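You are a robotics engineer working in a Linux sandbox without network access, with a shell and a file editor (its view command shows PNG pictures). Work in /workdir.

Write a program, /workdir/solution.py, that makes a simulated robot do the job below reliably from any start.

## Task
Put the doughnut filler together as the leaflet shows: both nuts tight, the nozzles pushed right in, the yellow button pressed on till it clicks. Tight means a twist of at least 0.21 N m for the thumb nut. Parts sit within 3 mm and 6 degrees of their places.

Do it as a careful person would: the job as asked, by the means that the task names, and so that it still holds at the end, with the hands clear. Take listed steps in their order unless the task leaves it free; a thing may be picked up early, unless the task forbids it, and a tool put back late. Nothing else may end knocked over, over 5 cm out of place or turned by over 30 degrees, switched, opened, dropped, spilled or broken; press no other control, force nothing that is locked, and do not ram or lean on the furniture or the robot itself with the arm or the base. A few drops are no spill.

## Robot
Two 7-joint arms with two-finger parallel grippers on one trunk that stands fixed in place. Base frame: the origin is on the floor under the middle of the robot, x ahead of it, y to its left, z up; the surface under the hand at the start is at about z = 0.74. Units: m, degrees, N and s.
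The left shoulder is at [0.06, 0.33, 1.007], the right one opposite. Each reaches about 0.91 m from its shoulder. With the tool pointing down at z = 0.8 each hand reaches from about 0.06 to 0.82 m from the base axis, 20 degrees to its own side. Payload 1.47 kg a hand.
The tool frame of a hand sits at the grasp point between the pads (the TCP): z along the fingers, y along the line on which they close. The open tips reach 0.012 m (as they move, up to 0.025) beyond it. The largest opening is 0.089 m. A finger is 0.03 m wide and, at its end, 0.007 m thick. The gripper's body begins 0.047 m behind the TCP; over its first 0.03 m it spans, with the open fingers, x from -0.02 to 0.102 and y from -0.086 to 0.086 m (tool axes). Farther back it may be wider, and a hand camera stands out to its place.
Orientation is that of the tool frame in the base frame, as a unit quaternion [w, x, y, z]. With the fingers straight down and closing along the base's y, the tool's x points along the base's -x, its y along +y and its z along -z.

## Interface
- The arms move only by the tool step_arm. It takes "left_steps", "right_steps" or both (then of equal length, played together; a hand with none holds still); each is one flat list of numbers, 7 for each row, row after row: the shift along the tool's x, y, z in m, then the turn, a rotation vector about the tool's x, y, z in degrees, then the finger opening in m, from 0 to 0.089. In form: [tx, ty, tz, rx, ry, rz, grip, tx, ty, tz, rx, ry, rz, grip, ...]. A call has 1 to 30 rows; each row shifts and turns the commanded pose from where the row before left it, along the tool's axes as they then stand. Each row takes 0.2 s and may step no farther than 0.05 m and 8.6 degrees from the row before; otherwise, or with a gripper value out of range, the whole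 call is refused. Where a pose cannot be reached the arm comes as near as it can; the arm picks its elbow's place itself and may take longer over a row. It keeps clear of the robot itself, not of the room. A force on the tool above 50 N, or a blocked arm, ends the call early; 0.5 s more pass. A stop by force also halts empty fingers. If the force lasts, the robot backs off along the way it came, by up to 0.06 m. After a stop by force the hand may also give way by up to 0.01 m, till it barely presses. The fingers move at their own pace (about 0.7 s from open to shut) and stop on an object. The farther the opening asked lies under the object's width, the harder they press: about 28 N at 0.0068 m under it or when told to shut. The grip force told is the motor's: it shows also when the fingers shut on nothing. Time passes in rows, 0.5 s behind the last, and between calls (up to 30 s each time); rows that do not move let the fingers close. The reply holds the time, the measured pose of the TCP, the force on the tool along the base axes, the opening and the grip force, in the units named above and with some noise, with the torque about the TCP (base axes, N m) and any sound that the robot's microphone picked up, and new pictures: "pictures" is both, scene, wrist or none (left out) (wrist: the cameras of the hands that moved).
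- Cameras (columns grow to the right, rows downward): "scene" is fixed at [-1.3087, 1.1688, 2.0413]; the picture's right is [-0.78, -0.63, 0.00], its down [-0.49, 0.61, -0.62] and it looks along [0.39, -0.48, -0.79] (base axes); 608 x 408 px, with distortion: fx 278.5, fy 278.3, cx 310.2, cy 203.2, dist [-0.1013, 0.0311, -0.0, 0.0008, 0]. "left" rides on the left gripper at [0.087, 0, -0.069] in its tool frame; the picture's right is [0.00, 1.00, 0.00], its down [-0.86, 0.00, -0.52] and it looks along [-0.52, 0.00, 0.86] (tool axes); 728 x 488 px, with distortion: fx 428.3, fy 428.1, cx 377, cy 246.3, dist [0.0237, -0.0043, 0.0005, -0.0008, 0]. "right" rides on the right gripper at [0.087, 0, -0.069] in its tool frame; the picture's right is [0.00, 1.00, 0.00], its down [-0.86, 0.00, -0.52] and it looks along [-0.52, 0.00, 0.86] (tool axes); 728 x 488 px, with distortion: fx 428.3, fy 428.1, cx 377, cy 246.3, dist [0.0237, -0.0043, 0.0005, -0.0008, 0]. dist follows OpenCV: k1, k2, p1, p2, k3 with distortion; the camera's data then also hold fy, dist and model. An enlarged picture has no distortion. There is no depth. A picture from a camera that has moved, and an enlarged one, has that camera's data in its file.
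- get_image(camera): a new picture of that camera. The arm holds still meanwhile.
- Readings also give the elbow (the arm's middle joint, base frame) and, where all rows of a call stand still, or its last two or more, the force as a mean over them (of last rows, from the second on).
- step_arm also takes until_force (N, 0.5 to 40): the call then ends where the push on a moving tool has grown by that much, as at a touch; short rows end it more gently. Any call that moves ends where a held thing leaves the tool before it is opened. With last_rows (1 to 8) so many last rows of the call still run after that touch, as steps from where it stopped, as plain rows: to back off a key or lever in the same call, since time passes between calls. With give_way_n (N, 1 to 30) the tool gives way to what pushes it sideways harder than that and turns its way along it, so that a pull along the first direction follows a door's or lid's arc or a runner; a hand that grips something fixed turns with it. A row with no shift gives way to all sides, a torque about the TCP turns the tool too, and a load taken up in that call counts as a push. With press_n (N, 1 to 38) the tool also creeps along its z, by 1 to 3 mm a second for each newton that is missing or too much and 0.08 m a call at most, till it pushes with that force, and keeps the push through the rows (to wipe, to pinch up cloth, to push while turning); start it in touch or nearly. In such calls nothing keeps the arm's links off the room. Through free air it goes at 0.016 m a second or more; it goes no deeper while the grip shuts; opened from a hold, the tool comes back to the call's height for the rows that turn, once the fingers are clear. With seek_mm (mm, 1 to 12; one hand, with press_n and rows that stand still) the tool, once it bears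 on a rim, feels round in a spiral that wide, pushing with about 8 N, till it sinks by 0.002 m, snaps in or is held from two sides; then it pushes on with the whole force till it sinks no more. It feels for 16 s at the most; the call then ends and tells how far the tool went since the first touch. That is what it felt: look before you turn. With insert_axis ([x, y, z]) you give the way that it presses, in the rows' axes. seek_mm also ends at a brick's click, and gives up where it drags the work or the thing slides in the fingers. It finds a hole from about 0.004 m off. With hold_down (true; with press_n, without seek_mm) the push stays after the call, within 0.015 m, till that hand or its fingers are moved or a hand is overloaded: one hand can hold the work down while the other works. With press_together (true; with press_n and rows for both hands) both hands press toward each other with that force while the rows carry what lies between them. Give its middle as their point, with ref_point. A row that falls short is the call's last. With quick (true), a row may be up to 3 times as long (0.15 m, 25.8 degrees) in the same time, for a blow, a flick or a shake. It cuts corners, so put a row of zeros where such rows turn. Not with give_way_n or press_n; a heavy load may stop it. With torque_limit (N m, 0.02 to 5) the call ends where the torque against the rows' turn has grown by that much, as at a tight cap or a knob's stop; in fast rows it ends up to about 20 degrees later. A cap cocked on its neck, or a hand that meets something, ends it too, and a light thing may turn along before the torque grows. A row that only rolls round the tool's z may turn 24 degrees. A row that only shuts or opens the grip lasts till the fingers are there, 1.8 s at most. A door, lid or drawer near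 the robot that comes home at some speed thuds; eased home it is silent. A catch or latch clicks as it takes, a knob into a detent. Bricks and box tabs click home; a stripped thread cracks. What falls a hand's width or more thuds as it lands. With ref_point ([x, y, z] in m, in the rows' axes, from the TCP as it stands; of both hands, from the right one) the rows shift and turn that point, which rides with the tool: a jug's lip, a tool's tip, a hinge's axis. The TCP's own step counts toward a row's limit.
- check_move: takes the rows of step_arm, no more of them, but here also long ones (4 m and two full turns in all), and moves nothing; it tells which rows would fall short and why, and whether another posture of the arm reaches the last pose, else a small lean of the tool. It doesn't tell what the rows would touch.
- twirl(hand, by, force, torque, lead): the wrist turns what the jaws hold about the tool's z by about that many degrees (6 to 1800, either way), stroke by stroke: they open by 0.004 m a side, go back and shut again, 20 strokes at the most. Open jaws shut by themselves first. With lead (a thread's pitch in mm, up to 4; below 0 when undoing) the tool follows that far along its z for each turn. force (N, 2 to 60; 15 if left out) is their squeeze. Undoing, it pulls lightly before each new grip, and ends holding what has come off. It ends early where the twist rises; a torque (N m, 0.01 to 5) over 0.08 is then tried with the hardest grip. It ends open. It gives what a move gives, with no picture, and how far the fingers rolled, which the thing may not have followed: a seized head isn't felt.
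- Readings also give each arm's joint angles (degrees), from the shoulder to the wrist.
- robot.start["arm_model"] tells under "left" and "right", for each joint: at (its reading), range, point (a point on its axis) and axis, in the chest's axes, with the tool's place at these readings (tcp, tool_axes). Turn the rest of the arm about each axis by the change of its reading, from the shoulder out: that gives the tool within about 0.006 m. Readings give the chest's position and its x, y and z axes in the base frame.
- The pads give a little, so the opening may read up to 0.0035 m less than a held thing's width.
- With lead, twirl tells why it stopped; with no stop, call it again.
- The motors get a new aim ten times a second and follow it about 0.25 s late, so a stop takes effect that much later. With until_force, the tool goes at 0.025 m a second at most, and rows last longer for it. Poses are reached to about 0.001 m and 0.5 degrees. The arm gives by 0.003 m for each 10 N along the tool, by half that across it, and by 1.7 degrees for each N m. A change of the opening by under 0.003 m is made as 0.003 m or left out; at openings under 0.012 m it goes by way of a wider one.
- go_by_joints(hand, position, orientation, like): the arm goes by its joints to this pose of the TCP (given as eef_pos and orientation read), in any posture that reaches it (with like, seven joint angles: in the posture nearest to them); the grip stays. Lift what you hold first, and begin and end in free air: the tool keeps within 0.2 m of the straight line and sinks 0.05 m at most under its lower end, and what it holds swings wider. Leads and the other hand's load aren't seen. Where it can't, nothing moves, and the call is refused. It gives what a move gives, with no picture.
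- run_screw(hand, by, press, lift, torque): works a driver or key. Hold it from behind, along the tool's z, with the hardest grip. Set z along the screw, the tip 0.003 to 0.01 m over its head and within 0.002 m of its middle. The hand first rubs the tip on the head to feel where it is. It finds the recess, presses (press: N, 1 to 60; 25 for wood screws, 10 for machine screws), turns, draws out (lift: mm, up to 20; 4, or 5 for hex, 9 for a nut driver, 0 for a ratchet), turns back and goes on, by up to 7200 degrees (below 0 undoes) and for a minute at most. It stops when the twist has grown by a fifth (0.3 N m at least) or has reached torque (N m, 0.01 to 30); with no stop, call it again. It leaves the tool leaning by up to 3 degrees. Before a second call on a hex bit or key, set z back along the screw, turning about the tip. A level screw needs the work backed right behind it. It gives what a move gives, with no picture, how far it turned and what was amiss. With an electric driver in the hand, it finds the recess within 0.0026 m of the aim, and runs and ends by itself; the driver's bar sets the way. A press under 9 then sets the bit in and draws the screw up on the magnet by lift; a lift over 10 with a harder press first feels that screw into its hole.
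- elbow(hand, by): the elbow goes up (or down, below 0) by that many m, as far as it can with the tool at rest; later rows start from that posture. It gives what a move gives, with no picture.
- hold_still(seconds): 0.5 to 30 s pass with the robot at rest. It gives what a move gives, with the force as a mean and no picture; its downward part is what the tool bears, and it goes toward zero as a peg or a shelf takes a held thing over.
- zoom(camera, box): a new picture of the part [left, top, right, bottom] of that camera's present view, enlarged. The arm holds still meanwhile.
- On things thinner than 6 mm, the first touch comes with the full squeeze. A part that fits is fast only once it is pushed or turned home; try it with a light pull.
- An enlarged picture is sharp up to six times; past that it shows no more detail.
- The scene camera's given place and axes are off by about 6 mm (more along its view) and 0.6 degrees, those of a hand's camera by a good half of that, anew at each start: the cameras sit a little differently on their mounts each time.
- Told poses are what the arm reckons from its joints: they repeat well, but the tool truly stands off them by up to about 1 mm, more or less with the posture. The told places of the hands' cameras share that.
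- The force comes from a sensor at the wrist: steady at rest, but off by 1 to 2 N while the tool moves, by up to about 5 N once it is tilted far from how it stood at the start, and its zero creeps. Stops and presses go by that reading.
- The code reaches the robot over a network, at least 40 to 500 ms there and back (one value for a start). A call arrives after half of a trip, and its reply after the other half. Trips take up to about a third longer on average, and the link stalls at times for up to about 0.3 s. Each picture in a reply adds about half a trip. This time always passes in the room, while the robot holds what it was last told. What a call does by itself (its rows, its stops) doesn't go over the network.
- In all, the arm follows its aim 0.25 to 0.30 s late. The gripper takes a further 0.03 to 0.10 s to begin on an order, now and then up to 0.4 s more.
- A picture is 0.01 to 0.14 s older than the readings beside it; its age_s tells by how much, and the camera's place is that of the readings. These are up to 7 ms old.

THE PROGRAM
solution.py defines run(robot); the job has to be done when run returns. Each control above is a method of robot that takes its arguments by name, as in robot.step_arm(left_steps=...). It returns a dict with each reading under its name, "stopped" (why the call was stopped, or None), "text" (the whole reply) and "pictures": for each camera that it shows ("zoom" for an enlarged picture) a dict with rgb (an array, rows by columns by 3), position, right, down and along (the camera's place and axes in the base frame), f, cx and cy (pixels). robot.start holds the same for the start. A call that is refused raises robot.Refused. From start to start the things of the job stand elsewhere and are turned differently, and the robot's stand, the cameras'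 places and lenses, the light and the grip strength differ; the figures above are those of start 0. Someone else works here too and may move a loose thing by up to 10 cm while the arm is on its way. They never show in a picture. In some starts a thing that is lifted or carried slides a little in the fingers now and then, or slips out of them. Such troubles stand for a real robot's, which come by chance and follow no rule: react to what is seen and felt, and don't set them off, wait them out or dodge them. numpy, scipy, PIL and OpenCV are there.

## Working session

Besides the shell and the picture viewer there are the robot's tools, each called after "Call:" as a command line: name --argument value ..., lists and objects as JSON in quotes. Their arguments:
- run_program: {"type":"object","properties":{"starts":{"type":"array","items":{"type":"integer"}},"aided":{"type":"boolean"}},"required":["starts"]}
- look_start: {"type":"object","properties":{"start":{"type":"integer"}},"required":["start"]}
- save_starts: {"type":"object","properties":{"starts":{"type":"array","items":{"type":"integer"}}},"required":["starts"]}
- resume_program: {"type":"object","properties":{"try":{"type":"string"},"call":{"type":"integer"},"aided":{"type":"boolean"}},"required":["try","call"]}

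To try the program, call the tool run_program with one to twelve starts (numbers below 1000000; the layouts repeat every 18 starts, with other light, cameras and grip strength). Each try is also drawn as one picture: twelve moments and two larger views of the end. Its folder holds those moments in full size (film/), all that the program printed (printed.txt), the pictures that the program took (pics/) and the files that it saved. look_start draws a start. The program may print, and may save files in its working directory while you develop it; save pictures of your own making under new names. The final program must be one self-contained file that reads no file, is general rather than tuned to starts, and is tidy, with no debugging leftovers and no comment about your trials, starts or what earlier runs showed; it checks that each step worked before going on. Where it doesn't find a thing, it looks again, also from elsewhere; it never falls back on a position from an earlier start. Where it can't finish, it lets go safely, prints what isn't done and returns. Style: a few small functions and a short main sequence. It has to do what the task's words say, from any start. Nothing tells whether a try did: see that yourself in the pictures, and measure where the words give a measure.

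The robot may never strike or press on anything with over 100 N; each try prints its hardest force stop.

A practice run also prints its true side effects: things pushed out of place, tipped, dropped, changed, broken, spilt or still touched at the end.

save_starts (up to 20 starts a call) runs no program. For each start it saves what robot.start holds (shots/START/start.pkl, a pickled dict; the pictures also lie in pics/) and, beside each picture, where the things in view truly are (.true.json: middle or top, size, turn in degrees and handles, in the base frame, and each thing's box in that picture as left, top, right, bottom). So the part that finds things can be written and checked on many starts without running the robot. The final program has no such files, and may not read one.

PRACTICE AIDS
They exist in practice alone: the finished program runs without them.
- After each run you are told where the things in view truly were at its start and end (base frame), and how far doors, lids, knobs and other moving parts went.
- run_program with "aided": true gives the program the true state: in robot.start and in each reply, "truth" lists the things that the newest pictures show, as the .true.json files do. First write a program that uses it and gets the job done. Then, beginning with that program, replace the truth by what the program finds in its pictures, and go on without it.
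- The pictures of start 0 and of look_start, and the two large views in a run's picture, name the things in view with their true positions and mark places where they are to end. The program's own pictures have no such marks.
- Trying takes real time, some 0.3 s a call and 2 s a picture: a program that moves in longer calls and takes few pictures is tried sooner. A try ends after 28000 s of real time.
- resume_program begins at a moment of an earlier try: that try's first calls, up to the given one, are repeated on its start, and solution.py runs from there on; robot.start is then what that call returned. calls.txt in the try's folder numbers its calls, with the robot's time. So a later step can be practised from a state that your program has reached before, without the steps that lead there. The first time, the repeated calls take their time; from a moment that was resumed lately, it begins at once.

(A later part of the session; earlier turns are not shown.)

```bash
cd /workdir && cat src/g_task.py
```

```text
# ---------------------------------------------------------------- handling

SIDEWAYS = np.array([0, 1.5, 0, 0, 0, 1.0])     # how closing fingers shift a part, in the tool frame
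SLIDING = np.array([3, 0.3, 3, 0.3, 4, 0.3])    # how it can slide between them
CLOSE = np.array([1.5, 1.5, 0.7, 0, 0, 0.5])    # how far the filler may be off its last known place
PLAY = np.array([0.7, 0.7, 0, 0, 0, 0.3])       # the play of a part on its seat
PITCH, TIGHT = 1.25, 0.3


def close_on(arm, part, grasp):
    """Moves the open fingers in round a part and grips it."""
    T = part.pose @ grasp.pose
    arm.go(T @ pose(z=-30))
    arm.feel(T, 5, 8)
    if arm.off(T) > 3:
        note("  met", arm.reply["stopped"], desc(inv(T) @ arm.pose))  #DEV
        raise Setback(f"the fingers met something on the way to the {part.name}")
    arm.grasp = grasp
    arm.grip(grasp.width - 8)
    note("  gripped", arm.width, arm.reply[arm.hand + "_grasp_force"], "force", arm.force, "off", desc(inv(T) @ arm.pose))  #DEV
    if not arm.grips() or arm.width > grasp.width + 8:
        raise Setback(f"the {part.name} is not between the fingers")
    arm.load, arm.hold, arm.origin = part, inv(arm.pose) @ part.pose, None


def take(bench, part, plan):
    """Hovers over a part, makes sure of where it is, and grips it; returns how clearly it was seen."""
    arm, expected = plan.arm, part.pose
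    arm.opening = plan.grasp.opening
    bench.tried.append((arm, expected @ plan.grasp.pose))
    bench.travel(arm, expected @ plan.grasp.pose @ pose(z=-HOVER))
    turn = 4 if part.name.startswith("nut") else part.ways <= 2 or expected[2, 2] < 0.99
    view = arm.look()
    quality = fit([part], [view], FLAT * [1, 1, 1, 1, 1, turn], bench.things())
    note("pick", part.name, arm.hand, "lean %.0f" % np.degrees(np.arccos(-arm.pose[2, 2].clip(-1, 1))), "view", view.index, "q %.2f" % quality, "moved", desc(inv(expected) @ part.pose))  #DEV
    if quality < 0.2:
        part.pose = expected
        if part not in bench.found:
            raise Setback(f"the {part.name} is not where it was")
    close_on(arm, part, plan.grasp)
    return quality


def pick_up(bench, part, plan):
    arm, clearness = plan.arm, take(bench, part, plan)
    view = arm.look().unmasked()
    before = arm.hold  #DEV
    fit([part], [view], SIDEWAYS, frame=arm.pose)
    arm.hold = inv(arm.pose) @ part.pose
    quality = fit([part], [view], SLIDING / 2, frame=arm.pose)
    if part.ways <= 2 and quality < 0.55 * clearness and part not in bench.found:
        raise Setback(f"the {part.name} has moved between the fingers")
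    arm.seen, arm.origin = inv(arm.pose) @ part.pose, arm.pose @ arm.hold
    note("  held view", view.index, "q %.2f" % quality, "side", desc(arm.hold @ inv(before)), "seen", desc(arm.seen @ inv(arm.hold)))  #DEV
    arm.go(shifted(arm.aim, 30 * UP), 10)
    note("  lifted", arm.width, "force", arm.force)  #DEV


def release(arm, back=HOVER):
    """Opens the fingers and draws the hand back along them."""
    if arm.load:
        arm.load = None
        arm.grip(arm.grasp.opening)
    arm.go(arm.aim @ pose(z=-back), 17)


def set_down(arm):
    """Lowers the held part till it rests on something, and lets go of it."""
    height = carry(arm.load.pose, arm.load.hull)[:, 2].min() - TABLE
    if not arm.feel(shifted(arm.aim, -UP * (height + 10)), 5, 5):
        raise Setback(f"there is nothing under the {arm.load.name}")
    release(arm)


def lay_down(bench, arm, place):
    over = shifted(place @ inv(arm.hold), 25 * UP)
    bench.carry_over(arm, over)
    arm.go(over, 15)
    set_down(arm)


def meet(bench, first, second):
    """Brings the hands face to face, at the first of the planned places to which both arms find a way."""
    bench.rise(first.arm)
    second.arm.grip(second.grasp.opening)
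    for place in first.target[:10]:
        with contextlib.suppress(NoWay):
            first.arm.swing(place @ inv(first.arm.hold) @ pose(z=-STAND_OFF))
            second.arm.swing(place @ second.grasp.pose @ pose(z=-STAND_OFF))
            return first.arm.go(place @ inv(first.arm.hold), 15)
        note("  no way to meet")  #DEV
    raise Setback("the hands found no way to each other")


def hand_over(bench, part, first, second):
    """Passes a part from the hand that holds it to the other."""
    giver, taker = first.arm, second.arm
    meet(bench, first, second)
    try:
        taker.go(part.pose @ second.grasp.pose @ pose(z=-HOVER))
        view, expected = taker.look(), part.pose
        quality = fit([part], [view], SLIDING + 1, [Body(gripper_solids(giver.width), giver.pose)], giver.pose)
        note("  handover view", view.index, "q %.2f" % quality, "moved", desc(inv(expected) @ part.pose), giver.force, taker.force)  #DEV
        if not quality > 0.3:
            part.pose = expected
        close_on(taker, part, second.grasp)
        taker.origin = second.target
    except Setback:
        taker.grip(second.grasp.opening)
        release(taker, STAND_OFF)
        raise
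    release(giver, STAND_OFF)


def drag_out(bench, part):
    """Draws a part that no hand can grip out into the open, with the fingertips pressed on it."""
    arm, T, shift = plan_drag(bench, part)
    note("drag", arm.hand, desc(T), shift)  #DEV
    arm.opening = 0
    bench.tried.append((arm, T))
    bench.travel(arm, T @ pose(z=-HOVER))
    arm.go(T @ pose(z=-10), 15)
    arm.feel(shifted(T, -4 * UP), 2.5, 4)
    note("  touched", desc(inv(T) @ arm.pose), arm.force)  #DEV
    press(arm, UP, 4 + part.radius / 15, [np.r_[shift @ arm.pose[:3, :3] / 15, 0, 0, 0]] * 15)
    note("  dragged", (arm.pose - T)[:3, 3], arm.force, odd(arm))  #DEV
    release(arm)


def shift_to_rest(bench, step):
    """Brings a part that no hand can fit from where it lies to a better rest, or at least out into the open."""
    part, plans = bench.parts[step.part], plan_shift(bench, step)
    if plans:
        note("shift", len(plans), "to", desc(plans[-1].target))  #DEV
        pick_up(bench, part, plans[0])
        if len(plans) > 1:
            hand_over(bench, part, *plans)
        lay_down(bench, plans[-1].arm, plans[-1].target)
    else:
        drag_out(bench, part)
    find(bench, part)


def search_fingers(part, view, tool):
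    """Finds a part that has slid or swung far between the pads; returns how well it fits there, and its pose."""
    pads, ranked, found = tool @ pose(z=15), [], []
    slides = pads @ np.array([pose(x, 0, z) for x in range(-18, 19, 3) for z in range(-6, 31, 3)]) @ inv(pads)
    for lean, roll in itertools.product(range(-39, 40, 3), (-6, -3, 0, 3, 6)):
        place = pads @ pose(0, 0, 0, 0, lean, roll) @ inv(pads) @ part.pose
        scores = likeness(part, [view], place, slides @ place, 1.5)
        ranked.append((scores.max(), slides[scores.argmax()] @ place))
    for _, part.pose in sorted(ranked, key=lambda item: -item[0])[:8]:
        fit([part], [view], SLIDING + 1, frame=tool)
        found.append((np.nan_to_num(fit([part], [view], SLIDING + 1, frame=tool)), part.pose))
    return max(found, key=lambda item: item[0])


def check_hold(bench, arm, view):
    """Allows for the held part having slid in the fingers."""
    part, view = arm.load, view.unmasked()
    part.pose = arm.pose @ arm.seen
    unmoved = fit([part], [view], np.full(6, 0.02), frame=arm.pose)
    quality = fit([part], [view], SLIDING, frame=arm.pose)
    lost = quality < (0.26 if part.radius > 50 else 0.13)
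    if lost or unmoved < 0.2:
        near, far = (quality, part.pose), search_fingers(part, view, arm.pose)
        quality, part.pose = far if lost or far[0] > max(quality + 0.2, 0.5) else near
        note("  searched fingers q %.2f %.2f" % (near[0], far[0]))  #DEV
    if lost and quality < 0.35 and part not in bench.found:
        raise Setback(f"the {part.name} has shifted in the fingers")
    seen = inv(arm.pose) @ part.pose
    slid = norm(carry(seen, part.hull) - carry(arm.seen, part.hull), axis=1).max()
    note("  hold view", view.index, "q %.2f %.2f" % (unmoved, quality), "slid %.1f" % slid, desc(seen @ inv(arm.seen)))  #DEV
    if quality > max(unmoved + 0.15, 0.3) and slid > 1.5:
        arm.hold, arm.seen = seen @ inv(arm.seen) @ arm.hold, seen
    part.pose = arm.pose @ arm.hold


def check_machine(bench, views, others=()):
    """Corrects the filler's place by these pictures, if they show enough of it."""
    known = [body.pose for body in bench.machine]
    for body in bench.machine:
        body.pose = shifted(body.pose, (TABLE - known[0][2, 3]) * UP)
    quality = fit(bench.machine, views, CLOSE, others, least=60)
    note("  machine view", [view.index for view in views], "q %.2f" % quality, "moved", desc(inv(known[0]) @ bench.machine[0].pose)[:4])  #DEV
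    if quality < 0.22:
        for body, place in zip(bench.machine, known):
            body.pose = place
        if bench.machine[0] not in bench.found:
            raise Setback("the filler is not where it was")


def line_up(bench, arm, step, way):
    """Brings the held part before its seat and looks at both; returns the tool pose that seats it."""
    def home():
        return shifted(seat_of(bench, step) @ way @ inv(arm.hold), (TABLE - bench.machine[0].pose[2, 3]) * UP)

    bench.carry_over(arm, shifted(home(), approach_of(bench, step)))
    views = []
    for _ in range(2):
        views.append(arm.look())
        check_machine(bench, views)
        before = seat_of(bench, step)  #DEV
        if bench.parts[step.host] is not bench.machine[0]:
            fit([bench.parts[step.host]], views, PLAY, bench.machine, least=30)
            note("  host moved", desc(inv(before) @ seat_of(bench, step))[:4])  #DEV
        check_hold(bench, arm, views[-1])
        over = shifted(home(), approach_of(bench, step))
        if arm.off(over) < 5:
            break
        arm.go(over, 5, until_force=10)
    return home()


def press(arm, axis, force, rows=np.zeros((10, 6)), **options):
    """Pushes against the axis with this force, through these rows."""
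    arm.play(rows, press_n=force, insert_axis=(-axis @ arm.pose[:3, :3]).tolist(), **options)


def waggle(arm, axis):
    """Turns a long part to and fro under a light push, for when only one of its ends has gone in."""
    turns = np.diff(np.r_[0, np.sin(np.arange(1, 17) * np.pi / 4) * np.linspace(0.5, 1.5, 16)])
    press(arm, axis, 5, [np.r_[0, 0, 0, turn * axis @ arm.pose[:3, :3]] for turn in turns])


def peck(arm, home):
    """Taps round the collar with the hopper's spigot till that goes in; each tap narrows down where the hole is.

    The spigot lands on the rim, or a step lower if its pilot is in the hole; the hand may then give way by a step.
    """
    def within(radius, distance):
        return 1 / (1 + np.exp(5 * np.minimum(distance - radius, 10)))

    x, y, error = np.mgrid[-15:15.1:0.25, -15:15.1:0.25, -3:3.1:0.5]
    odds = (np.exp(-(x * x + y * y) / 4) + 0.05 * np.exp(-(x * x + y * y) / 50)) * np.exp(-error ** 2 / 4)
    for _ in range(25):
        dx, dy, short = (arm.pose - home)[:3, 3]
        if short < 11:
            return
        miss = np.hypot(x - dx, y - dy)
        pilot, rim, lifted = (np.exp(-2 * (short - error - 17.7 - step) ** 2) for step in (-2.7, 0, 2.7))
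        odds *= (0.01 + (rim + lifted / 5) * (1 - within(2.8, miss))
                 + (pilot + rim / 5) * within(2.8, miss)) * (1 - within(0.7, miss))
        odds = cv2.GaussianBlur(odds / odds.sum(), (0, 0), 0.6)
        home_in, near = (cv2.filter2D(odds.sum(2), -1, within(r, np.hypot(x, y)[..., 0])) for r in (0.7, 2.8))
        best = (3 * home_in + near * (1 - near)).argmax()
        over = shifted(home, [x[..., 0].flat[best], y[..., 0].flat[best], 23])
        note("    peck %.1f %.1f -> %.1f; next %.1f %.1f p %.2f %.2f" % (dx, dy, short, *(over - home)[:2, 3], home_in.flat[best], near.flat[best]), arm.force, odd(arm)[:200])  #DEV
        arm.follow([shifted(arm.aim, (23 - short) * UP), over, over])
        arm.feel(shifted(over, -14 * UP), 0.8, 3)


def insert(arm, step, home, axis):
    """Slides the held part on, feeling round for the way where it catches; says whether it got there."""
    def short():
        return (arm.pose - home)[:3, 3] @ axis

    def state(what):  #DEV
        note("  " + what, bool(arm.reply["stopped"]), "short %.1f" % short(), "off", desc(inv(shifted(home, axis * short())) @ arm.pose), arm.force, arm.reply[arm.hand + "_moment"], arm.heard)  #DEV
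    long = arm.load.ways <= 2
    arm.go(shifted(home, axis * (step.travel - step.left + 4)), 5, until_force=10)
    for leeway in (2, 3, 4):
        arm.feel(shifted(arm.aim, -axis * (short() + 1.5)), 2.5, 5)
        state("lowered")  #DEV
        if short() > 11 and arm.load.name == "hopper":
            peck(arm, home)
            state("pecked")  #DEV
        elif short() > leeway:
            press(arm, axis, 6 if long else 9, np.zeros((2, 6)), seek_mm=4)
            state("sought")  #DEV
        if short() > leeway and long:
            waggle(arm, axis)
            state("waggled")  #DEV
        if arm.off(shifted(home, axis * short())) > (3.5 if long else 15) or "hopper" in step.part and short() > 11:
            break
        if short() < leeway:
            return True
    return False


def place(bench, step):
    """Takes a part to its seat, if need be by way of a better rest, and enters it there."""
    part = bench.parts[step.part]
    for _ in range(4):
        plan = plan_step(bench, step)
        if plan:
            break
        shift_to_rest(bench, step)
    else:
        raise Setback(f"no hand can bring the {part.name} to its place")
    arm, way, axis = plan.arm, inv(seat_of(bench, step)) @ plan.target, seat_of(bench, step)[:3, 2]
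    pick_up(bench, part, plan)
    for _ in range(3):
        home = line_up(bench, arm, step, way)
        if insert(arm, step, home, axis):
            arm.origin = None
            return arm
        arm.go(shifted(arm.aim, axis * (step.travel + 15 - (arm.pose - home)[:3, 3] @ axis)), 10)
    raise Setback(f"the {part.name} does not go on")


def hold_entered(bench, step):
    plan = plan_hold(bench, step)
    if plan is None:
        raise NoWay(f"no hand can get at the {step.part}")
    take(bench, bench.parts[step.part], plan)
    return plan.arm


def screw_down(bench, step, arm):
    """Turns a nut that sits on its stud down to its place, or on till it is tight."""
    if arm and arm.pose[2, 2] > -0.999:
        release(arm)
    if not (arm and arm.load):
        arm = hold_entered(bench, step)
    nut, arm.load, rolled = arm.load, None, 0
    start, left = arm.pose[:3, 3], np.clip(misfit(bench, step)[1], 0, step.left)
    arm.opening = arm.grasp.opening - 5
    if NOTWIRL: nut.pose = shifted(nut.pose, 0 * UP); arm.grip(43); return arm  #DEV
    while rolled < (3600 if step.fastening == "tighten" else 360 * left / PITCH):
        stopped = arm.call("twirl", hand=arm.hand, by=720, force=20, torque=TIGHT, lead=PITCH)
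        rolled += abs(arm.reply["fingers rolled"])
        note("  twirled", odd(arm), "at", arm.pose[:3, 3] - start, arm.width, arm.force)  #DEV
        arm.opening = arm.width
        if stopped:
            break
        yaw = np.degrees(np.arctan2(-arm.pose[0, 1], arm.pose[1, 1]))
        arm.go(pose(*start - UP * min(left, rolled * PITCH / 360), yaw) @ DOWN, 2)
    if step.fastening == "tighten" and "torque" not in (stopped or ""):
        raise Setback(f"the {nut.name} did not get tight ({stopped})")
    return arm


def push_in(bench, step, arm):
    """Pushes an entered nozzle right in."""
    arm = arm or hold_entered(bench, step)
    for force in (10, 14, 18):
        press(arm, seat_of(bench, step)[:3, 2], force)
        note("  pushed", force, odd(arm)[:150], np.array(misfit(bench, step)), arm.force)  #DEV
        if misfit(bench, step)[1] < 1.5:
            break
    return arm


def click_on(bench, step, arm):
    """Presses on the entered button with shut fingers till it clicks."""
    if arm:
        release(arm)
    button, plan = bench.parts[step.part], plan_hold(bench, step)
    if plan is None:
        raise NoWay("no hand can get at the button")
    arm, T = plan.arm, touching(button.pose @ plan.grasp.pose, np.r_[button.centre()[:2], button.top()])
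    arm.opening = 0
    bench.travel(arm, shifted(T, 25 * UP))
    arm.feel(shifted(T, -6 * UP), 2.5, 5)
    note("  touched", odd(arm)[:100], desc(inv(T) @ arm.pose), arm.force)  #DEV
    for force in (20, 30, 38, 38):
        if not any("snap" in hand.heard for hand in bench.arms):
            press(arm, UP, force)
            note("  pressed", force, odd(arm)[:100], desc(inv(T) @ arm.pose), arm.force, [k for k in arm.reply if "hear" in k])  #DEV
    if not any("snap" in hand.heard for hand in bench.arms):
        print("The button was pressed as hard as the hand can, but no click was heard.")
    arm.go(shifted(T, 25 * UP), 8)
    arm.opening = plan.grasp.opening
    return arm


FASTENINGS = {"run down": screw_down, "tighten": screw_down, "push": push_in, "click": click_on}


def is_seated(bench, step, leeway):
    side, short, turn = misfit(bench, step)
    if step.fastening == "run down":
        short = max(short, 0)
    if NOTWIRL and "nut" in step.part: short -= step.left  #DEV
    return np.hypot(side, short) < leeway and turn < leeway * (2 if bench.parts[step.part].ways > 2 else 1)


def check_seat(bench, arm, step):
    """Looks whether the part that the hand has just left sits in its place; a doubt gets more pictures."""
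    part, views = bench.parts[step.part], [arm.look()]
    way = inv(seat_of(bench, step)) @ nearest_way(part, seat_of(bench, step))
    if NOTWIRL and "nut" in step.part: way = way @ pose(z=step.left)  #DEV
    slack = np.array([0.7, 0.7, 4, 2, 2, 15 if part.name.startswith("nut") else 0.7])
    for turns, leeway in (((), 2), ((-90, 0, 90), 2.8)):
        views += bench.look_at(arm, seat_of(bench, step)[:3, 3], turns, 1000)
        part.pose = seat_of(bench, step) @ way
        check_machine(bench, views, [part])
        part.pose = seat_of(bench, step) @ way
        quality = fit([part], views, slack, bench.machine, frame=part.pose)
        note("  placed view", [view.index for view in views], "q %.2f" % quality, "misfit", np.array(misfit(bench, step)))  #DEV
        if quality > 0.25 and is_seated(bench, step, leeway):
            part.pose = seat_of(bench, step) @ way
            fit([part], views, PLAY, bench.machine)
            return
    raise Setback(f"the {part.name} does not sit in its place")


def fit_part(bench, step):
    """Does one step of the leaflet, from wherever its part now is."""
    part, fasten, arm = bench.parts[step.part], FASTENINGS.get(step.fastening), None
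    bench.machine = [body for body in bench.machine if body is not part]
    side, short, turn = misfit(bench, step)
    if not (side < 3.5 and turn < 8 and short < step.travel - 2 if fasten else is_seated(bench, step, 2.8)):
        arm = place(bench, step)
    if fasten:
        arm = fasten(bench, step, arm)
    if arm:
        release(arm)
        check_seat(bench, arm, step)
    bench.machine.append(part)


def let_go(bench):
    """Frees both hands, whatever they were doing, and lifts them clear."""
    for arm in bench.arms:
        with contextlib.suppress(Setback):
            if arm.load and arm.origin is not None:
                lay_down(bench, arm, arm.origin)
        with contextlib.suppress(Setback):
            if arm.load and arm.origin is not None:
                set_down(arm)
        with contextlib.suppress(Setback):
            if arm.load or arm.pose[2, 3] < bench.ceiling():
                arm.load = None
                arm.grip(max(arm.opening, arm.width + 8))
                release(arm)
        with contextlib.suppress(Setback):
            bench.rise(arm)


def attempt(bench, part, action, tries=6):
    """Does something with a part; after a setback, lets go, finds things anew and tries again, in time another way."""
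    bench.found, bench.tried, bench.shunned = set(), [], []
    for arm in bench.arms:
        arm.heard = ""
    for count in range(tries):
        try:
            if count:
                find(bench, part)
            return action()
        except Setback as setback:
            print(f"{part.name}: {setback}")
            note("SETBACK", setback, desc(part.pose))  #DEV
            bench.shunned = [] if isinstance(setback, NoWay) and bench.shunned else bench.tried[1:]
            let_go(bench)
            if "filler" in str(setback):
                find(bench, bench.machine[0])
    raise Setback(f"the {part.name} could not be dealt with")


def pull_needed(bench):
    """The shift toward the robot that brings the base within reach for all steps."""
    base, front = bench.machine[0], -unit(sum(board.pose[:3, 1] for board in bench.boards))
    room = min((board.pose - base.pose)[:3, 3] @ front for board in bench.boards) + 105
    counts = {}
    for distance in np.arange(0, max(room, 1), 15):
        counts[distance] = steps_out_of_reach(bench, shifted(base.pose, front * distance))
        if counts[distance] == 0:
            break
    note("pull", "room", room, {int(k): v for k, v in counts.items()})  #DEV
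    return front * min(counts, key=counts.get)


def bring_base_near(bench):
    """Slides the base by its plinth, in short strokes, while it stands too far off to be worked on."""
    base = bench.machine[0]
    for _ in range(3):
        start, shift = base.pose, pull_needed(bench)
        if not shift.any():
            return
        shift = unit(shift) * min(norm(shift) + 15, 50)
        plan = plan_move(bench, base, base.grasps, [shifted(start, shift)])
        if plan is None:
            raise Setback("no hand can pull the base nearer")
        try:
            take(bench, base, plan)
            plan.arm.follow(plan.arm.path(shifted(plan.arm.aim, shift), 6))
            note("  pulled", plan.arm.reply["stopped"], plan.arm.force, plan.arm.width, desc(inv(shifted(start, shift)) @ base.pose))  #DEV
            release(plan.arm)
        finally:
            base.pose = shifted(start, (base.pose - start)[:3, 3] * [1, 1, 0])
        find(bench, base)


def run(robot):
    bench, to_do = Bench(robot), list(STEPS)
    try:
        survey(bench)
        checkpoint(bench, "survey")  #DEV
        attempt(bench, bench.parts["base"], functools.partial(bring_base_near, bench))
        for step in STEPS:
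            checkpoint(bench, label(step))  #DEV
            attempt(bench, bench.parts[step.part], functools.partial(fit_part, bench, step))
            to_do.pop(0)
    except Setback as setback:
        print(f"Not finished: {setback}. Still to be fitted: {', '.join({step.part: None for step in to_do})}.")
    finally:
        let_go(bench)
```

```bash
cd /workdir && cat src/b_parts.py; cat src/z_dev.py
```

```text
# ---------------------------------------------------------------- the parts

DOWN = pose(pitch=180)                  # fingers straight down
STUD_X, PLINTH_Y, PLINTH_TOP, STUD_TOP = 78.0, 40.0, 60.0, 127.0
VALVE_X, SLEEVE_X, PORT_X, PORT_Z = -34.0, 40.0, 32.0, 15.0
FENCE_Y, DECK = -40.0, 28.0


Grasp = collections.namedtuple("Grasp", "cost pose width opening")      # the pose is the tool's, in the part's frame


class Part(Body):
    """A piece of the filler, with its origin in the middle of its underside.

    It is pinched across `width` at one of `spots`, which then lies one of `depths` behind the fingertips.
    Lying badly, it is taken by one of its `spares`: a width and a frame with its y across that width.
    It fits in so many `ways` round its axis, it can rest at these `tilts`, and it may have a telling `hue`.
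    """

    def __init__(self, name, solids, width, spots, depths, spares=(), ways=24, leans=range(-60, 61, 15), rolls=(0,),
                 tilts=(0,), hue=None, spacing=1.5, margin=14):
        super().__init__(solids, spacing=spacing)
        self.name, self.width, self.spares, self.ways, self.tilts, self.hue = name, width, spares, ways, tilts, hue
        self.spots, self.depths, self.leans, self.rolls, self.margin = spots, depths, leans, rolls, margin
        self.turns = np.array([pose(yaw=360 * k / ways) for k in range(ways)])

    def alike(self, place):
        return place @ self.turns

    def pinch(self, cost, frame, width, depth, offset, margin):
        """A list with the grasp down this frame's z in it; empty if the hand would touch the part elsewhere."""
        T = frame @ DOWN @ pose(offset, 0, depth - fingertip(width))
        clear = width < 5 or gap(self, np.eye(4), gripper(width + 3), T) > 0
        return [Grasp(cost + abs(offset) / 20, T, width, width + (margin if width > 10 else 22))] * int(clear)

    def grasps(self):
        """The grasps for fitting the part, the plainest first."""
        found, (offsets, flips) = [], ((0, 10, -10), (0,)) if self.ways > 2 else ((0,), (0, 180)[:3 - self.ways])
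        for spot, lean, roll, depth, offset, flip in itertools.product(
                self.spots, self.leans, self.rolls, self.depths, offsets, flips):
            cost = (norm(np.subtract(spot, self.spots[0])) + abs(depth - self.depths[0])) / 20
            cost += (abs(roll) + min(abs(lean), abs(abs(lean) - 90) + 15)) / 30 + 3 * (depth < 2)
            found += self.pinch(cost, pose(*spot, flip, lean, roll), self.width, depth, offset, self.margin)
        return sorted(found, key=lambda grasp: grasp.cost)

    def spare_grasps(self):
        found = []
        for (rank, (width, frame)), lean, depth, offset, flip in itertools.product(
                enumerate(self.spares), range(0, 360, 15), (12, 6, 3), (0, 6, -6, 11, -11), (0, 180)):
            cost = (12 - depth + 2 * rank) / 20
            found += self.pinch(cost, frame @ pose(0, 0, 0, flip, lean), width, depth, offset, 10)
        return sorted(found, key=lambda grasp: grasp.cost)


def holes(z, valve_radius):
    radii = {-STUD_X: 4.5, VALVE_X: valve_radius, SLEEVE_X: 13.4, STUD_X: 4.5}
    return [Cone(radius, z, at=pose(x)) for x, radius in radii.items()]


def make_base():
    solids = [Box(216.7, 156.6, 0, DECK, faint=2), Box(182, 53.4, DECK, PLINTH_TOP, pose(0, PLINTH_Y), faint=2)]
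    for side in (-1, 1):
        solids += turned((3.9, PLINTH_TOP), (3.9, STUD_TOP - 1.2), (2.9, STUD_TOP), at=pose(side * STUD_X, PLINTH_Y))
        solids.append(Box(2.4, 63.5, DECK, DECK + 6, pose(side * 62.5, FENCE_Y)))
        solids += [Box(32, 2.4, DECK, DECK + 6, pose(side * 46, FENCE_Y + y)) for y in (-30.5, 30.5)]
    spots = [(x, PLINTH_Y, PLINTH_TOP - 10) for x in (0, -25, 25)]
    return Part("base", solids, 56, spots, (10, 5), (), 1, (0, 15, -15, 30, -30), (0, 6, -6, 12, -12), spacing=4)


def make_parts():
    ports = [Cone(5.2, 0, at=pose(x, -28, PORT_Z, roll=90)) for x in (-PORT_X, PORT_X)]
    collar = [Cone(18.3, 8, 18.3, 23.6, pose(VALVE_X)), Cone(13.4, 23.6, at=pose(VALVE_X))]
    pan = [Box(length, width, 0, 20, pose(side * x, side * y), faint=2)
           for length, width, x, y in ((120, 1.2, 0, 27.4), (1.2, 56, 59.4, 0)) for side in (-1, 1)]
    pan.append(Box(116, 52, 0, 3.5, faint=3))
    valve = turned((8, 0), (9.7, 2.3), (9.7, 8), (5.9, 10.1), (5.9, 26))
    sleeve = turned((12.4, 0), (12.4, 31.6)) + [Cone(8.2, 31.6), Cone(8.2, 0)]
    nut = turned((8.2, 0), (8.2, 17.5)) + turned((14.4, 17.5), (14.4, 27.5), (12.2, 29.8), lobes=0.55) + [Cone(4, 0)]
    nozzle = turned((3, 0), (5, 6), (5, 20), (8.5, 20), (8.5, 42), (3.5, 46), (3.5, 91))
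    plunger = turned((7.6, 0), (7.6, 85), (4.9, 85), (4.9, 96.5))
    button = turned((11.5, 0), (11.5, 14.5), (18.6, 16.1), (18.6, 24.8), (0.1, 28))
    hopper = turned((11, 0), (13, 2), (13, 18), (18.3, 18), (18.3, 36), (48, 79.8), (48, 146)) + [Cone(46.2, 146)]
    lid = turned((45, 0), (45, 6), (49, 6), (49, 9), (7, 9), (7, 23), (14, 23), (14, 34), (0.1, 37))
    flat, along = dict(leans=range(-45, 46, 15), spacing=3), (0, -25, 25, -50, 50)

    def ends(width, x, z, roll=0):
        return [(width, pose(side * x, 0, z, roll=roll)) for side in (-1, 1)]

    def stub(width, z, length):
        return [(width, pose(z=z)), (length, pose(z=length / 2, roll=90))]

    parts = [
        make_base(),
        Part("pan", pan, 56, [(x, 0, 20) for x in along[:3]], (12, 7),
             ends(56, 40, 10) + ends(20, 40, 10, 90), 2, tilts=(0, 90, 180), **flat),
        Part("block", [Box(184, 56, 0, 42)] + holes(42, 10.4) + ports, 56, [(x, 0, 30) for x in along], (18, 8),
             ends(56, 40, 21) + ends(42, 40, 21, 90), 1, tilts=(0, 90, 180, 270), **flat),
        Part("valve", valve, 12, [(0, 0, 22), (0, 0, 24)], (4.5, 9), stub(19.4, 5, 26), tilts=(0, 102), hue=0),
        Part("sleeve", sleeve, 25, [(0, 0, 25), (0, 0, 18)], (7, 4), stub(25, 7, 31.6), tilts=(0, 90)),
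        Part("gasket", [Box(184, 52, 0, 3)] + holes(3, 10.3), 52, [(x, 0, 1.5) for x in along], (4, 1),
             ends(52, 70, 3.5), 1, hue=22, **flat),
        Part("plate", [Box(184, 56, 0, 8)] + holes(8, 13.4) + collar, 56, [(x, 0, 4) for x in along], (5, 2),
             ends(56, 40, 4) + ends(56, 70, 4), 1, tilts=(0, 180), **flat),
        *(Part(f"nut {n}", nut, 28.5, [(0, 0, 23)], (4.5, 9), stub(16.4, 7, 29.8), tilts=(0, 71, 90, 180))
          for n in (1, 2)),
        *(Part(f"nozzle {n}", nozzle, 17, [(0, 0, 40.5)], (7, 11, 4), [(10, pose(z=10)), (7, pose(z=75))], 72,
               [*range(-150, -29, 15), *range(30, 151, 15)], tilts=(90,), margin=8) for n in (1, 2)),
        Part("plunger", plunger, 15.2, [(0, 0, 72), (0, 0, 55)], (12, 5), [(15.2, pose(z=z)) for z in (35, 12)],
             tilts=(0, 90)),
        Part("button", button, 38, [(0, 0, 20)], (10, 5), stub(23, 6, 28), tilts=(0, 65, 90, 180), hue=50, spacing=2),
        Part("hopper", hopper, 4, [(0, 45.6, 128), (0, -45.6, 128)], (16, 8), [(36.6, pose(z=27)), (26, pose(z=12))],
             tilts=(0, 65, 90, 180), spacing=4),
        Part("lid", lid, 28, [(0, 0, 28)], (11, 5), [(9, pose(40, 0, 4.5, roll=90))], tilts=(0, 144), spacing=3),
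    ]
    return {part.name: part for part in parts}


def make_boards():
    """The drying boards: one has ribs and cradles, the other holes."""
    ribs = [Box(8, 60, BOARD_TOP, 30, pose(x, y)) for x in (-61, 61) for y in (-36, -128)]
    cradles = [Box(6, width, z0, z1, pose(x, 140 + y)) for x in (-106.5, -53.5, 21.5, 75)
               for width, y, z0, z1 in ((24, 0, BOARD_TOP, 34), (6, -9, 34, 41), (6, 9, 34, 41))]
    sockets = [Cone(radius, BOARD_TOP, at=pose(x, y))
               for radius, x, y in ((9, -90, -50), (9, -15, -50), (8.5, 30, 10), (14, 70, 105))]
    return [Body([Box(250, 330, 0, BOARD_TOP), *fittings], spacing=4) for fittings in (ribs + cradles, sockets)]


def leaflet_room(board):
    """The room that the leaning leaflet and its foot may take up behind the board with the ribs."""
    sheet = [Box(600, 10, z, z + 31, pose(roll=-25)) for z in range(0, 310, 31)]
    return Body(sheet + [Box(600, 220, 0, 1, pose(0, 110))], board @ pose(20, 200))


# Where to look first for each part: the rests that the two drying boards have for them.
RESTS = [
    {"gasket": pose(0, -128, 30), "plate": pose(0, -36, 30), "block": pose(0, 60, 22),
     "nozzle 1": pose(13.5, 140, 39, pitch=90), "nozzle 2": pose(-114.5, 140, 39, pitch=90)},
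    {"pan": pose(-50, -128, 22), "valve": pose(80, -125, 22), "sleeve": pose(80, -50, 22),
     "nut 1": pose(-90, -50, 15), "nut 2": pose(-15, -50, 15), "plunger": pose(30, 10, 4),
     "button": pose(-50, 8, 22), "hopper": pose(70, 105, 4), "lid": pose(-70, 105, 22)},
]

# The leaflet's order: part, what it goes on, its place there, how far it slides on along its own axis,
# how much of that way is left to its weight, its thread or its catch, and how it is fastened.
# Neither nut is tightened till both are on, so that the plate stays level.
Step = collections.namedtuple("Step", "part host seat travel left fastening", defaults=[0, None])
STEPS = [
    Step("pan", "base", pose(0, FENCE_Y, DECK), 6),
    Step("block", "base", pose(0, PLINTH_Y, PLINTH_TOP), 67),
    Step("valve", "block", pose(VALVE_X, 0, 26), 16),
    Step("sleeve", "block", pose(SLEEVE_X, 0, 26), 16),
    Step("gasket", "base", pose(0, PLINTH_Y, PLINTH_TOP + 42), 25, 3),
    Step("plate", "base", pose(0, PLINTH_Y, PLINTH_TOP + 45), 22),
    Step("nut 1", "base", pose(-STUD_X, PLINTH_Y, PLINTH_TOP + 55.5), 11.5, 4.8, "run down"),
    Step("nut 2", "base", pose(STUD_X, PLINTH_Y, PLINTH_TOP + 53), 14, 7.3, "tighten"),
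    Step("nut 1", "base", pose(-STUD_X, PLINTH_Y, PLINTH_TOP + 53), 14, 7.3, "tighten"),
    Step("nozzle 1", "block", pose(-PORT_X, -8, PORT_Z, roll=90), 20, 0, "push"),
    Step("nozzle 2", "block", pose(PORT_X, -8, PORT_Z, roll=90), 20, 0, "push"),
    Step("plunger", "sleeve", pose(), 32),
    Step("button", "plunger", pose(z=85), 12, 2.5, "click"),
    Step("hopper", "plate", pose(VALVE_X, 0, 6), 18),
    Step("lid", "hopper", pose(z=139), 7),
]


def gripper_solids(opening):
    """Fingers, links, palm, wrist and camera in the tool frame."""
    tip, solids = fingertip(opening), []
    for side in (-1, 1):
        inner = opening / 2
        solids += [Box(30, 7, tip - 10, tip, pose(0, side * (inner + 3.5))),
                   Box(30, 13, tip - 55, tip - 10, pose(0, side * (inner + 6.5))),
                   Box(16, 26, -85, tip - 62, pose(0, side * (39 + 0.76 * inner))),
                   Box(16, 22, tip - 70, tip - 42, pose(0, side * (inner + 20)))]
    return solids + [Box(46, 112, -77, -45), Box(72, 112, -150, -77), Box(34, 36, -124, -79, pose(-44)),
                     Cone(52, -270, 52, -150), Box(84, 40, -102, -60, pose(70))]


def fingertip(opening):
    """How far the tips reach beyond the TCP; they swing forward as they close."""
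    return np.sqrt(55 ** 2 - (opening / 2 - 9) ** 2) - 30


@functools.lru_cache(None)
def gripper(opening):
    return Body(gripper_solids(opening))


# ---- dev only
import pickle, time, traceback
np.set_printoptions(precision=2, suppress=True, linewidth=200)
LOG = []; FEAT = []; FINDS = []
def desc(T):
    import warnings; warnings.simplefilter('ignore')
    return np.r_[T[:3, 3], Rotation.from_matrix(T[:3, :3]).as_euler('ZYX', degrees=True)]
_look = Arm.look
def look(self):
    v = _look(self)
    pic = dict(self.reply['pictures'][self.hand]); pic['rgb'] = None
    LOG.append(dict(hand=self.hand, pic=pic, pose=self.pose, width=self.width, mount=self.mount.copy(), t=self.reply['time_s'],
                    load=self.load and self.load.name, hold=self.hold, seen=self.seen, truth=self.reply.get('truth'),
                    poses={n: p.pose for n, p in BENCH[0].parts.items()}, boards=[b.pose for b in BENCH[0].boards], machine=[p.name for p in BENCH[0].machine]))
    v.index = len(LOG) - 1
    if self.reply.get('truth'): note('    TRUTH', [(t['name'][-6:], [round(1000 * x) for x in t['centre']], t['yaw'], t['tilt'], t['foot_top_z']) for t in self.reply['truth'] if t['name'] in ('gasket', 'head plate', 'pump block')])
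    return v
def odd(arm):
    return ' | '.join(l for l in arm.reply['text'].splitlines() if not l.startswith(('left_', 'right_', 'chest', 'time_s')) and 'joints allow' not in l)
Arm.look = look
BENCH = []
_init = Bench.__init__
def init(self, robot): _init(self, robot); BENCH[:] = [self]
Bench.__init__ = init
def save_log(): pickle.dump(LOG, open('log.pkl', 'wb')); pickle.dump(FINDS, open('finds.pkl', 'wb'))
NOTES = []
def note(*a):
    if not NOTES: NOTES.append(open('notes.txt', 'w'))
    print('[%d %.0fs]' % (CALLS[0], NOW[0]), *a, flush=True, file=NOTES[0])
CALLS, NOW, CKPT = [0], [0.0], {}
class Counted:
    def __init__(s, robot): s._r = robot; s.start = robot.start; s.Refused = robot.Refused
    def __getattr__(s, n):
        f = getattr(s._r, n)
        def g(**k):
            CALLS[0] += 1
            r = f(**k); NOW[0] = r.get('time_s', NOW[0])
            if 'left_eef_pos' in r: s.last = CALLS[0]
            return r
        return g
def checkpoint(bench, name):
    CKPT[name] = dict(call=CALLS[0], poses={n: p.pose for n, p in bench.parts.items()}, boards=[b.pose for b in bench.boards],
                      machine=[p.name for p in bench.machine], arms=[(a.mount.copy(), a.opening, a.load and a.load.name, a.hold) for a in bench.arms])
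    pickle.dump(CKPT, open('ckpt.pkl', 'wb')); save_log(); note('==', name, time.strftime('%H:%M:%S'), 'cpu %.0f' % time.process_time())
def restore(bench, c):
    CALLS[0] = c['call']
    for n, T in c['poses'].items(): bench.parts[n].pose = T
    for b, T in zip(bench.boards, c['boards']): b.pose = T
    bench.machine = [bench.parts[n] for n in c['machine']]
    for a, (m, o, l, h) in zip(bench.arms, c['arms']): a.mount[:] = m; a.opening = o; a.load = l and bench.parts[l]; a.hold = h
RESUME = None
def label(step): return step.part + 'b' * (step is STEPS[8])
```

View /workdir/runs/031_start212/film.png

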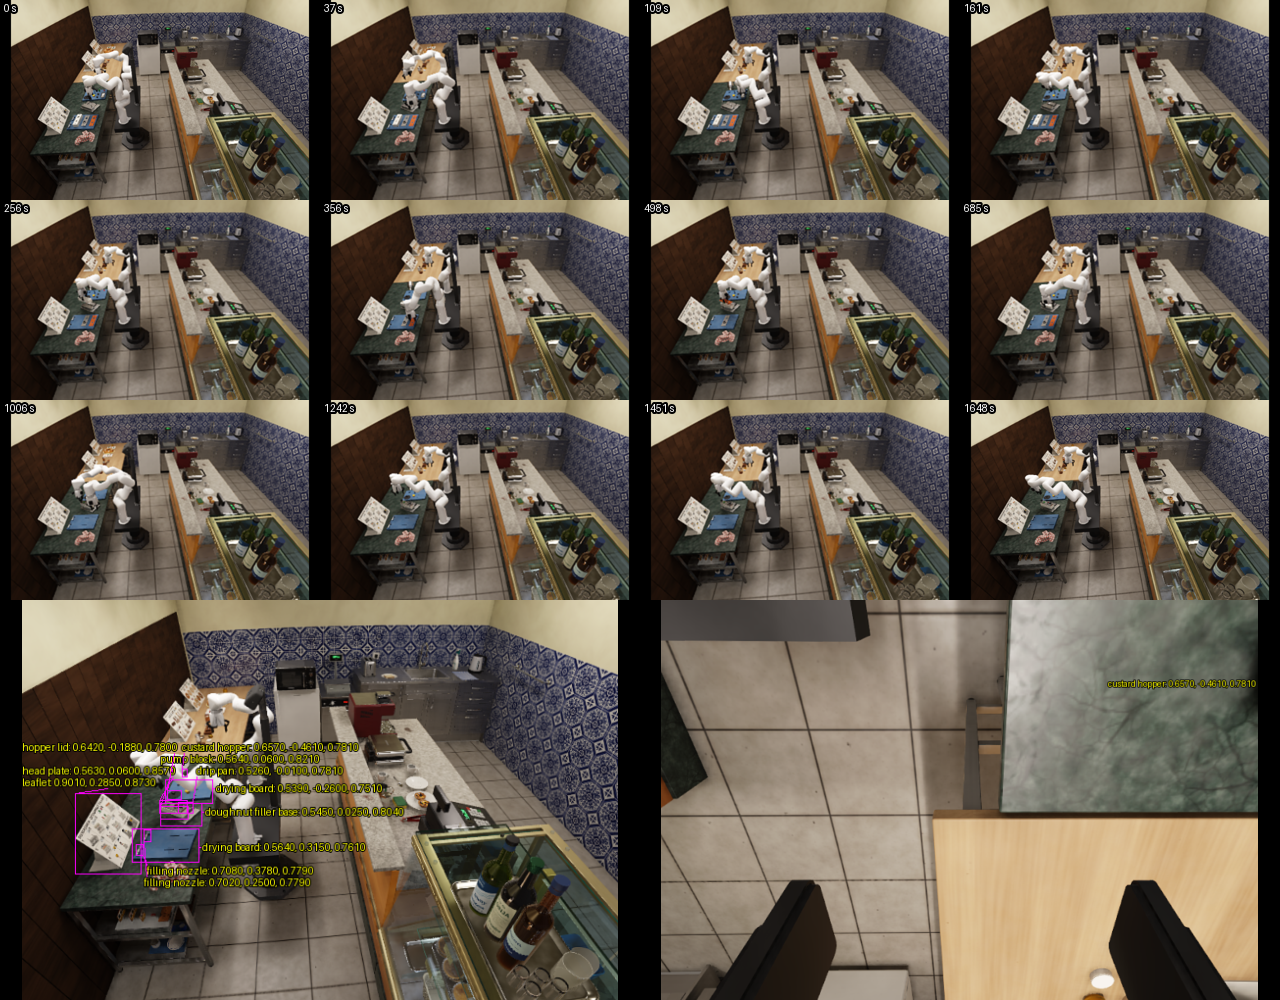

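```bash
cd /workdir && wc -l runs/031_start212/calls.txt; grep -n "twirl" runs/031_start212/calls.txt | cut -c1-200; ls runs/031_start212/pics | tail -80 | tr '\n' ' '; head -5 runs/031_start212/calls.txt | cut -c1-300
```

```text
567 runs/031_start212/calls.txt
366:366 879.7 s twirl
368:368 930.0 s twirl
388:388 1005.5 s twirl
390:390 1056.0 s twirl
392:392 1108.6 s twirl
394:394 1121.1 s twirl
418:418 1193.6 s twirl
441:441 1259.7 s twirl
464:464 1323.5 s twirl
494:494 1417.2 s twirl
558:558 1628.6 s twirl
518_left.json 518_left.png 521_left.json 521_left.png 523_left.json 523_left.png 525_left.json 525_left.png 528_left.json 528_left.png 530_left.json 530_left.png 532_left.json 532_left.png 536_left.json 536_left.png 538_left.json 538_left.png 540_left.json 540_left.png 543_left.json 543_left.png 549_left.json 549_left.png 552_left.json 552_left.png 554_left.json 554_left.png 556_left.json 556_left.png 559_left.json 559_left.png 562_left.json 562_left.png 564_left.json 564_left.png 567_left.json 567_left.png 569_left.json 569_left.png 571_left.json 571_left.png 574_left.json 574_left.png 576_left.json 576_left.png 578_left.json 578_left.png 581_left.json 581_left.png 583_left.json 583_left.png 586_left.json 586_left.png 588_left.json 588_left.png 592_right.json 592_right.png 594_right.json 594_right.png 596_right.json 596_right.png 600_left.json 600_left.png 602_left.json 602_left.png 604_left.json 604_left.png 606_left.json 606_left.png 610_left.json 610_left.png 616_left.json 616_left.png 619_left.json 619_left.png 621_left.json 621_left.png 623_left.json 623_left.png 1 3.2 s go_by_joints
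2 9.2 s go_by_joints
3 10.0 s step_arm
4 12.1 s go_by_joints
5 12.9 s step_arm
```

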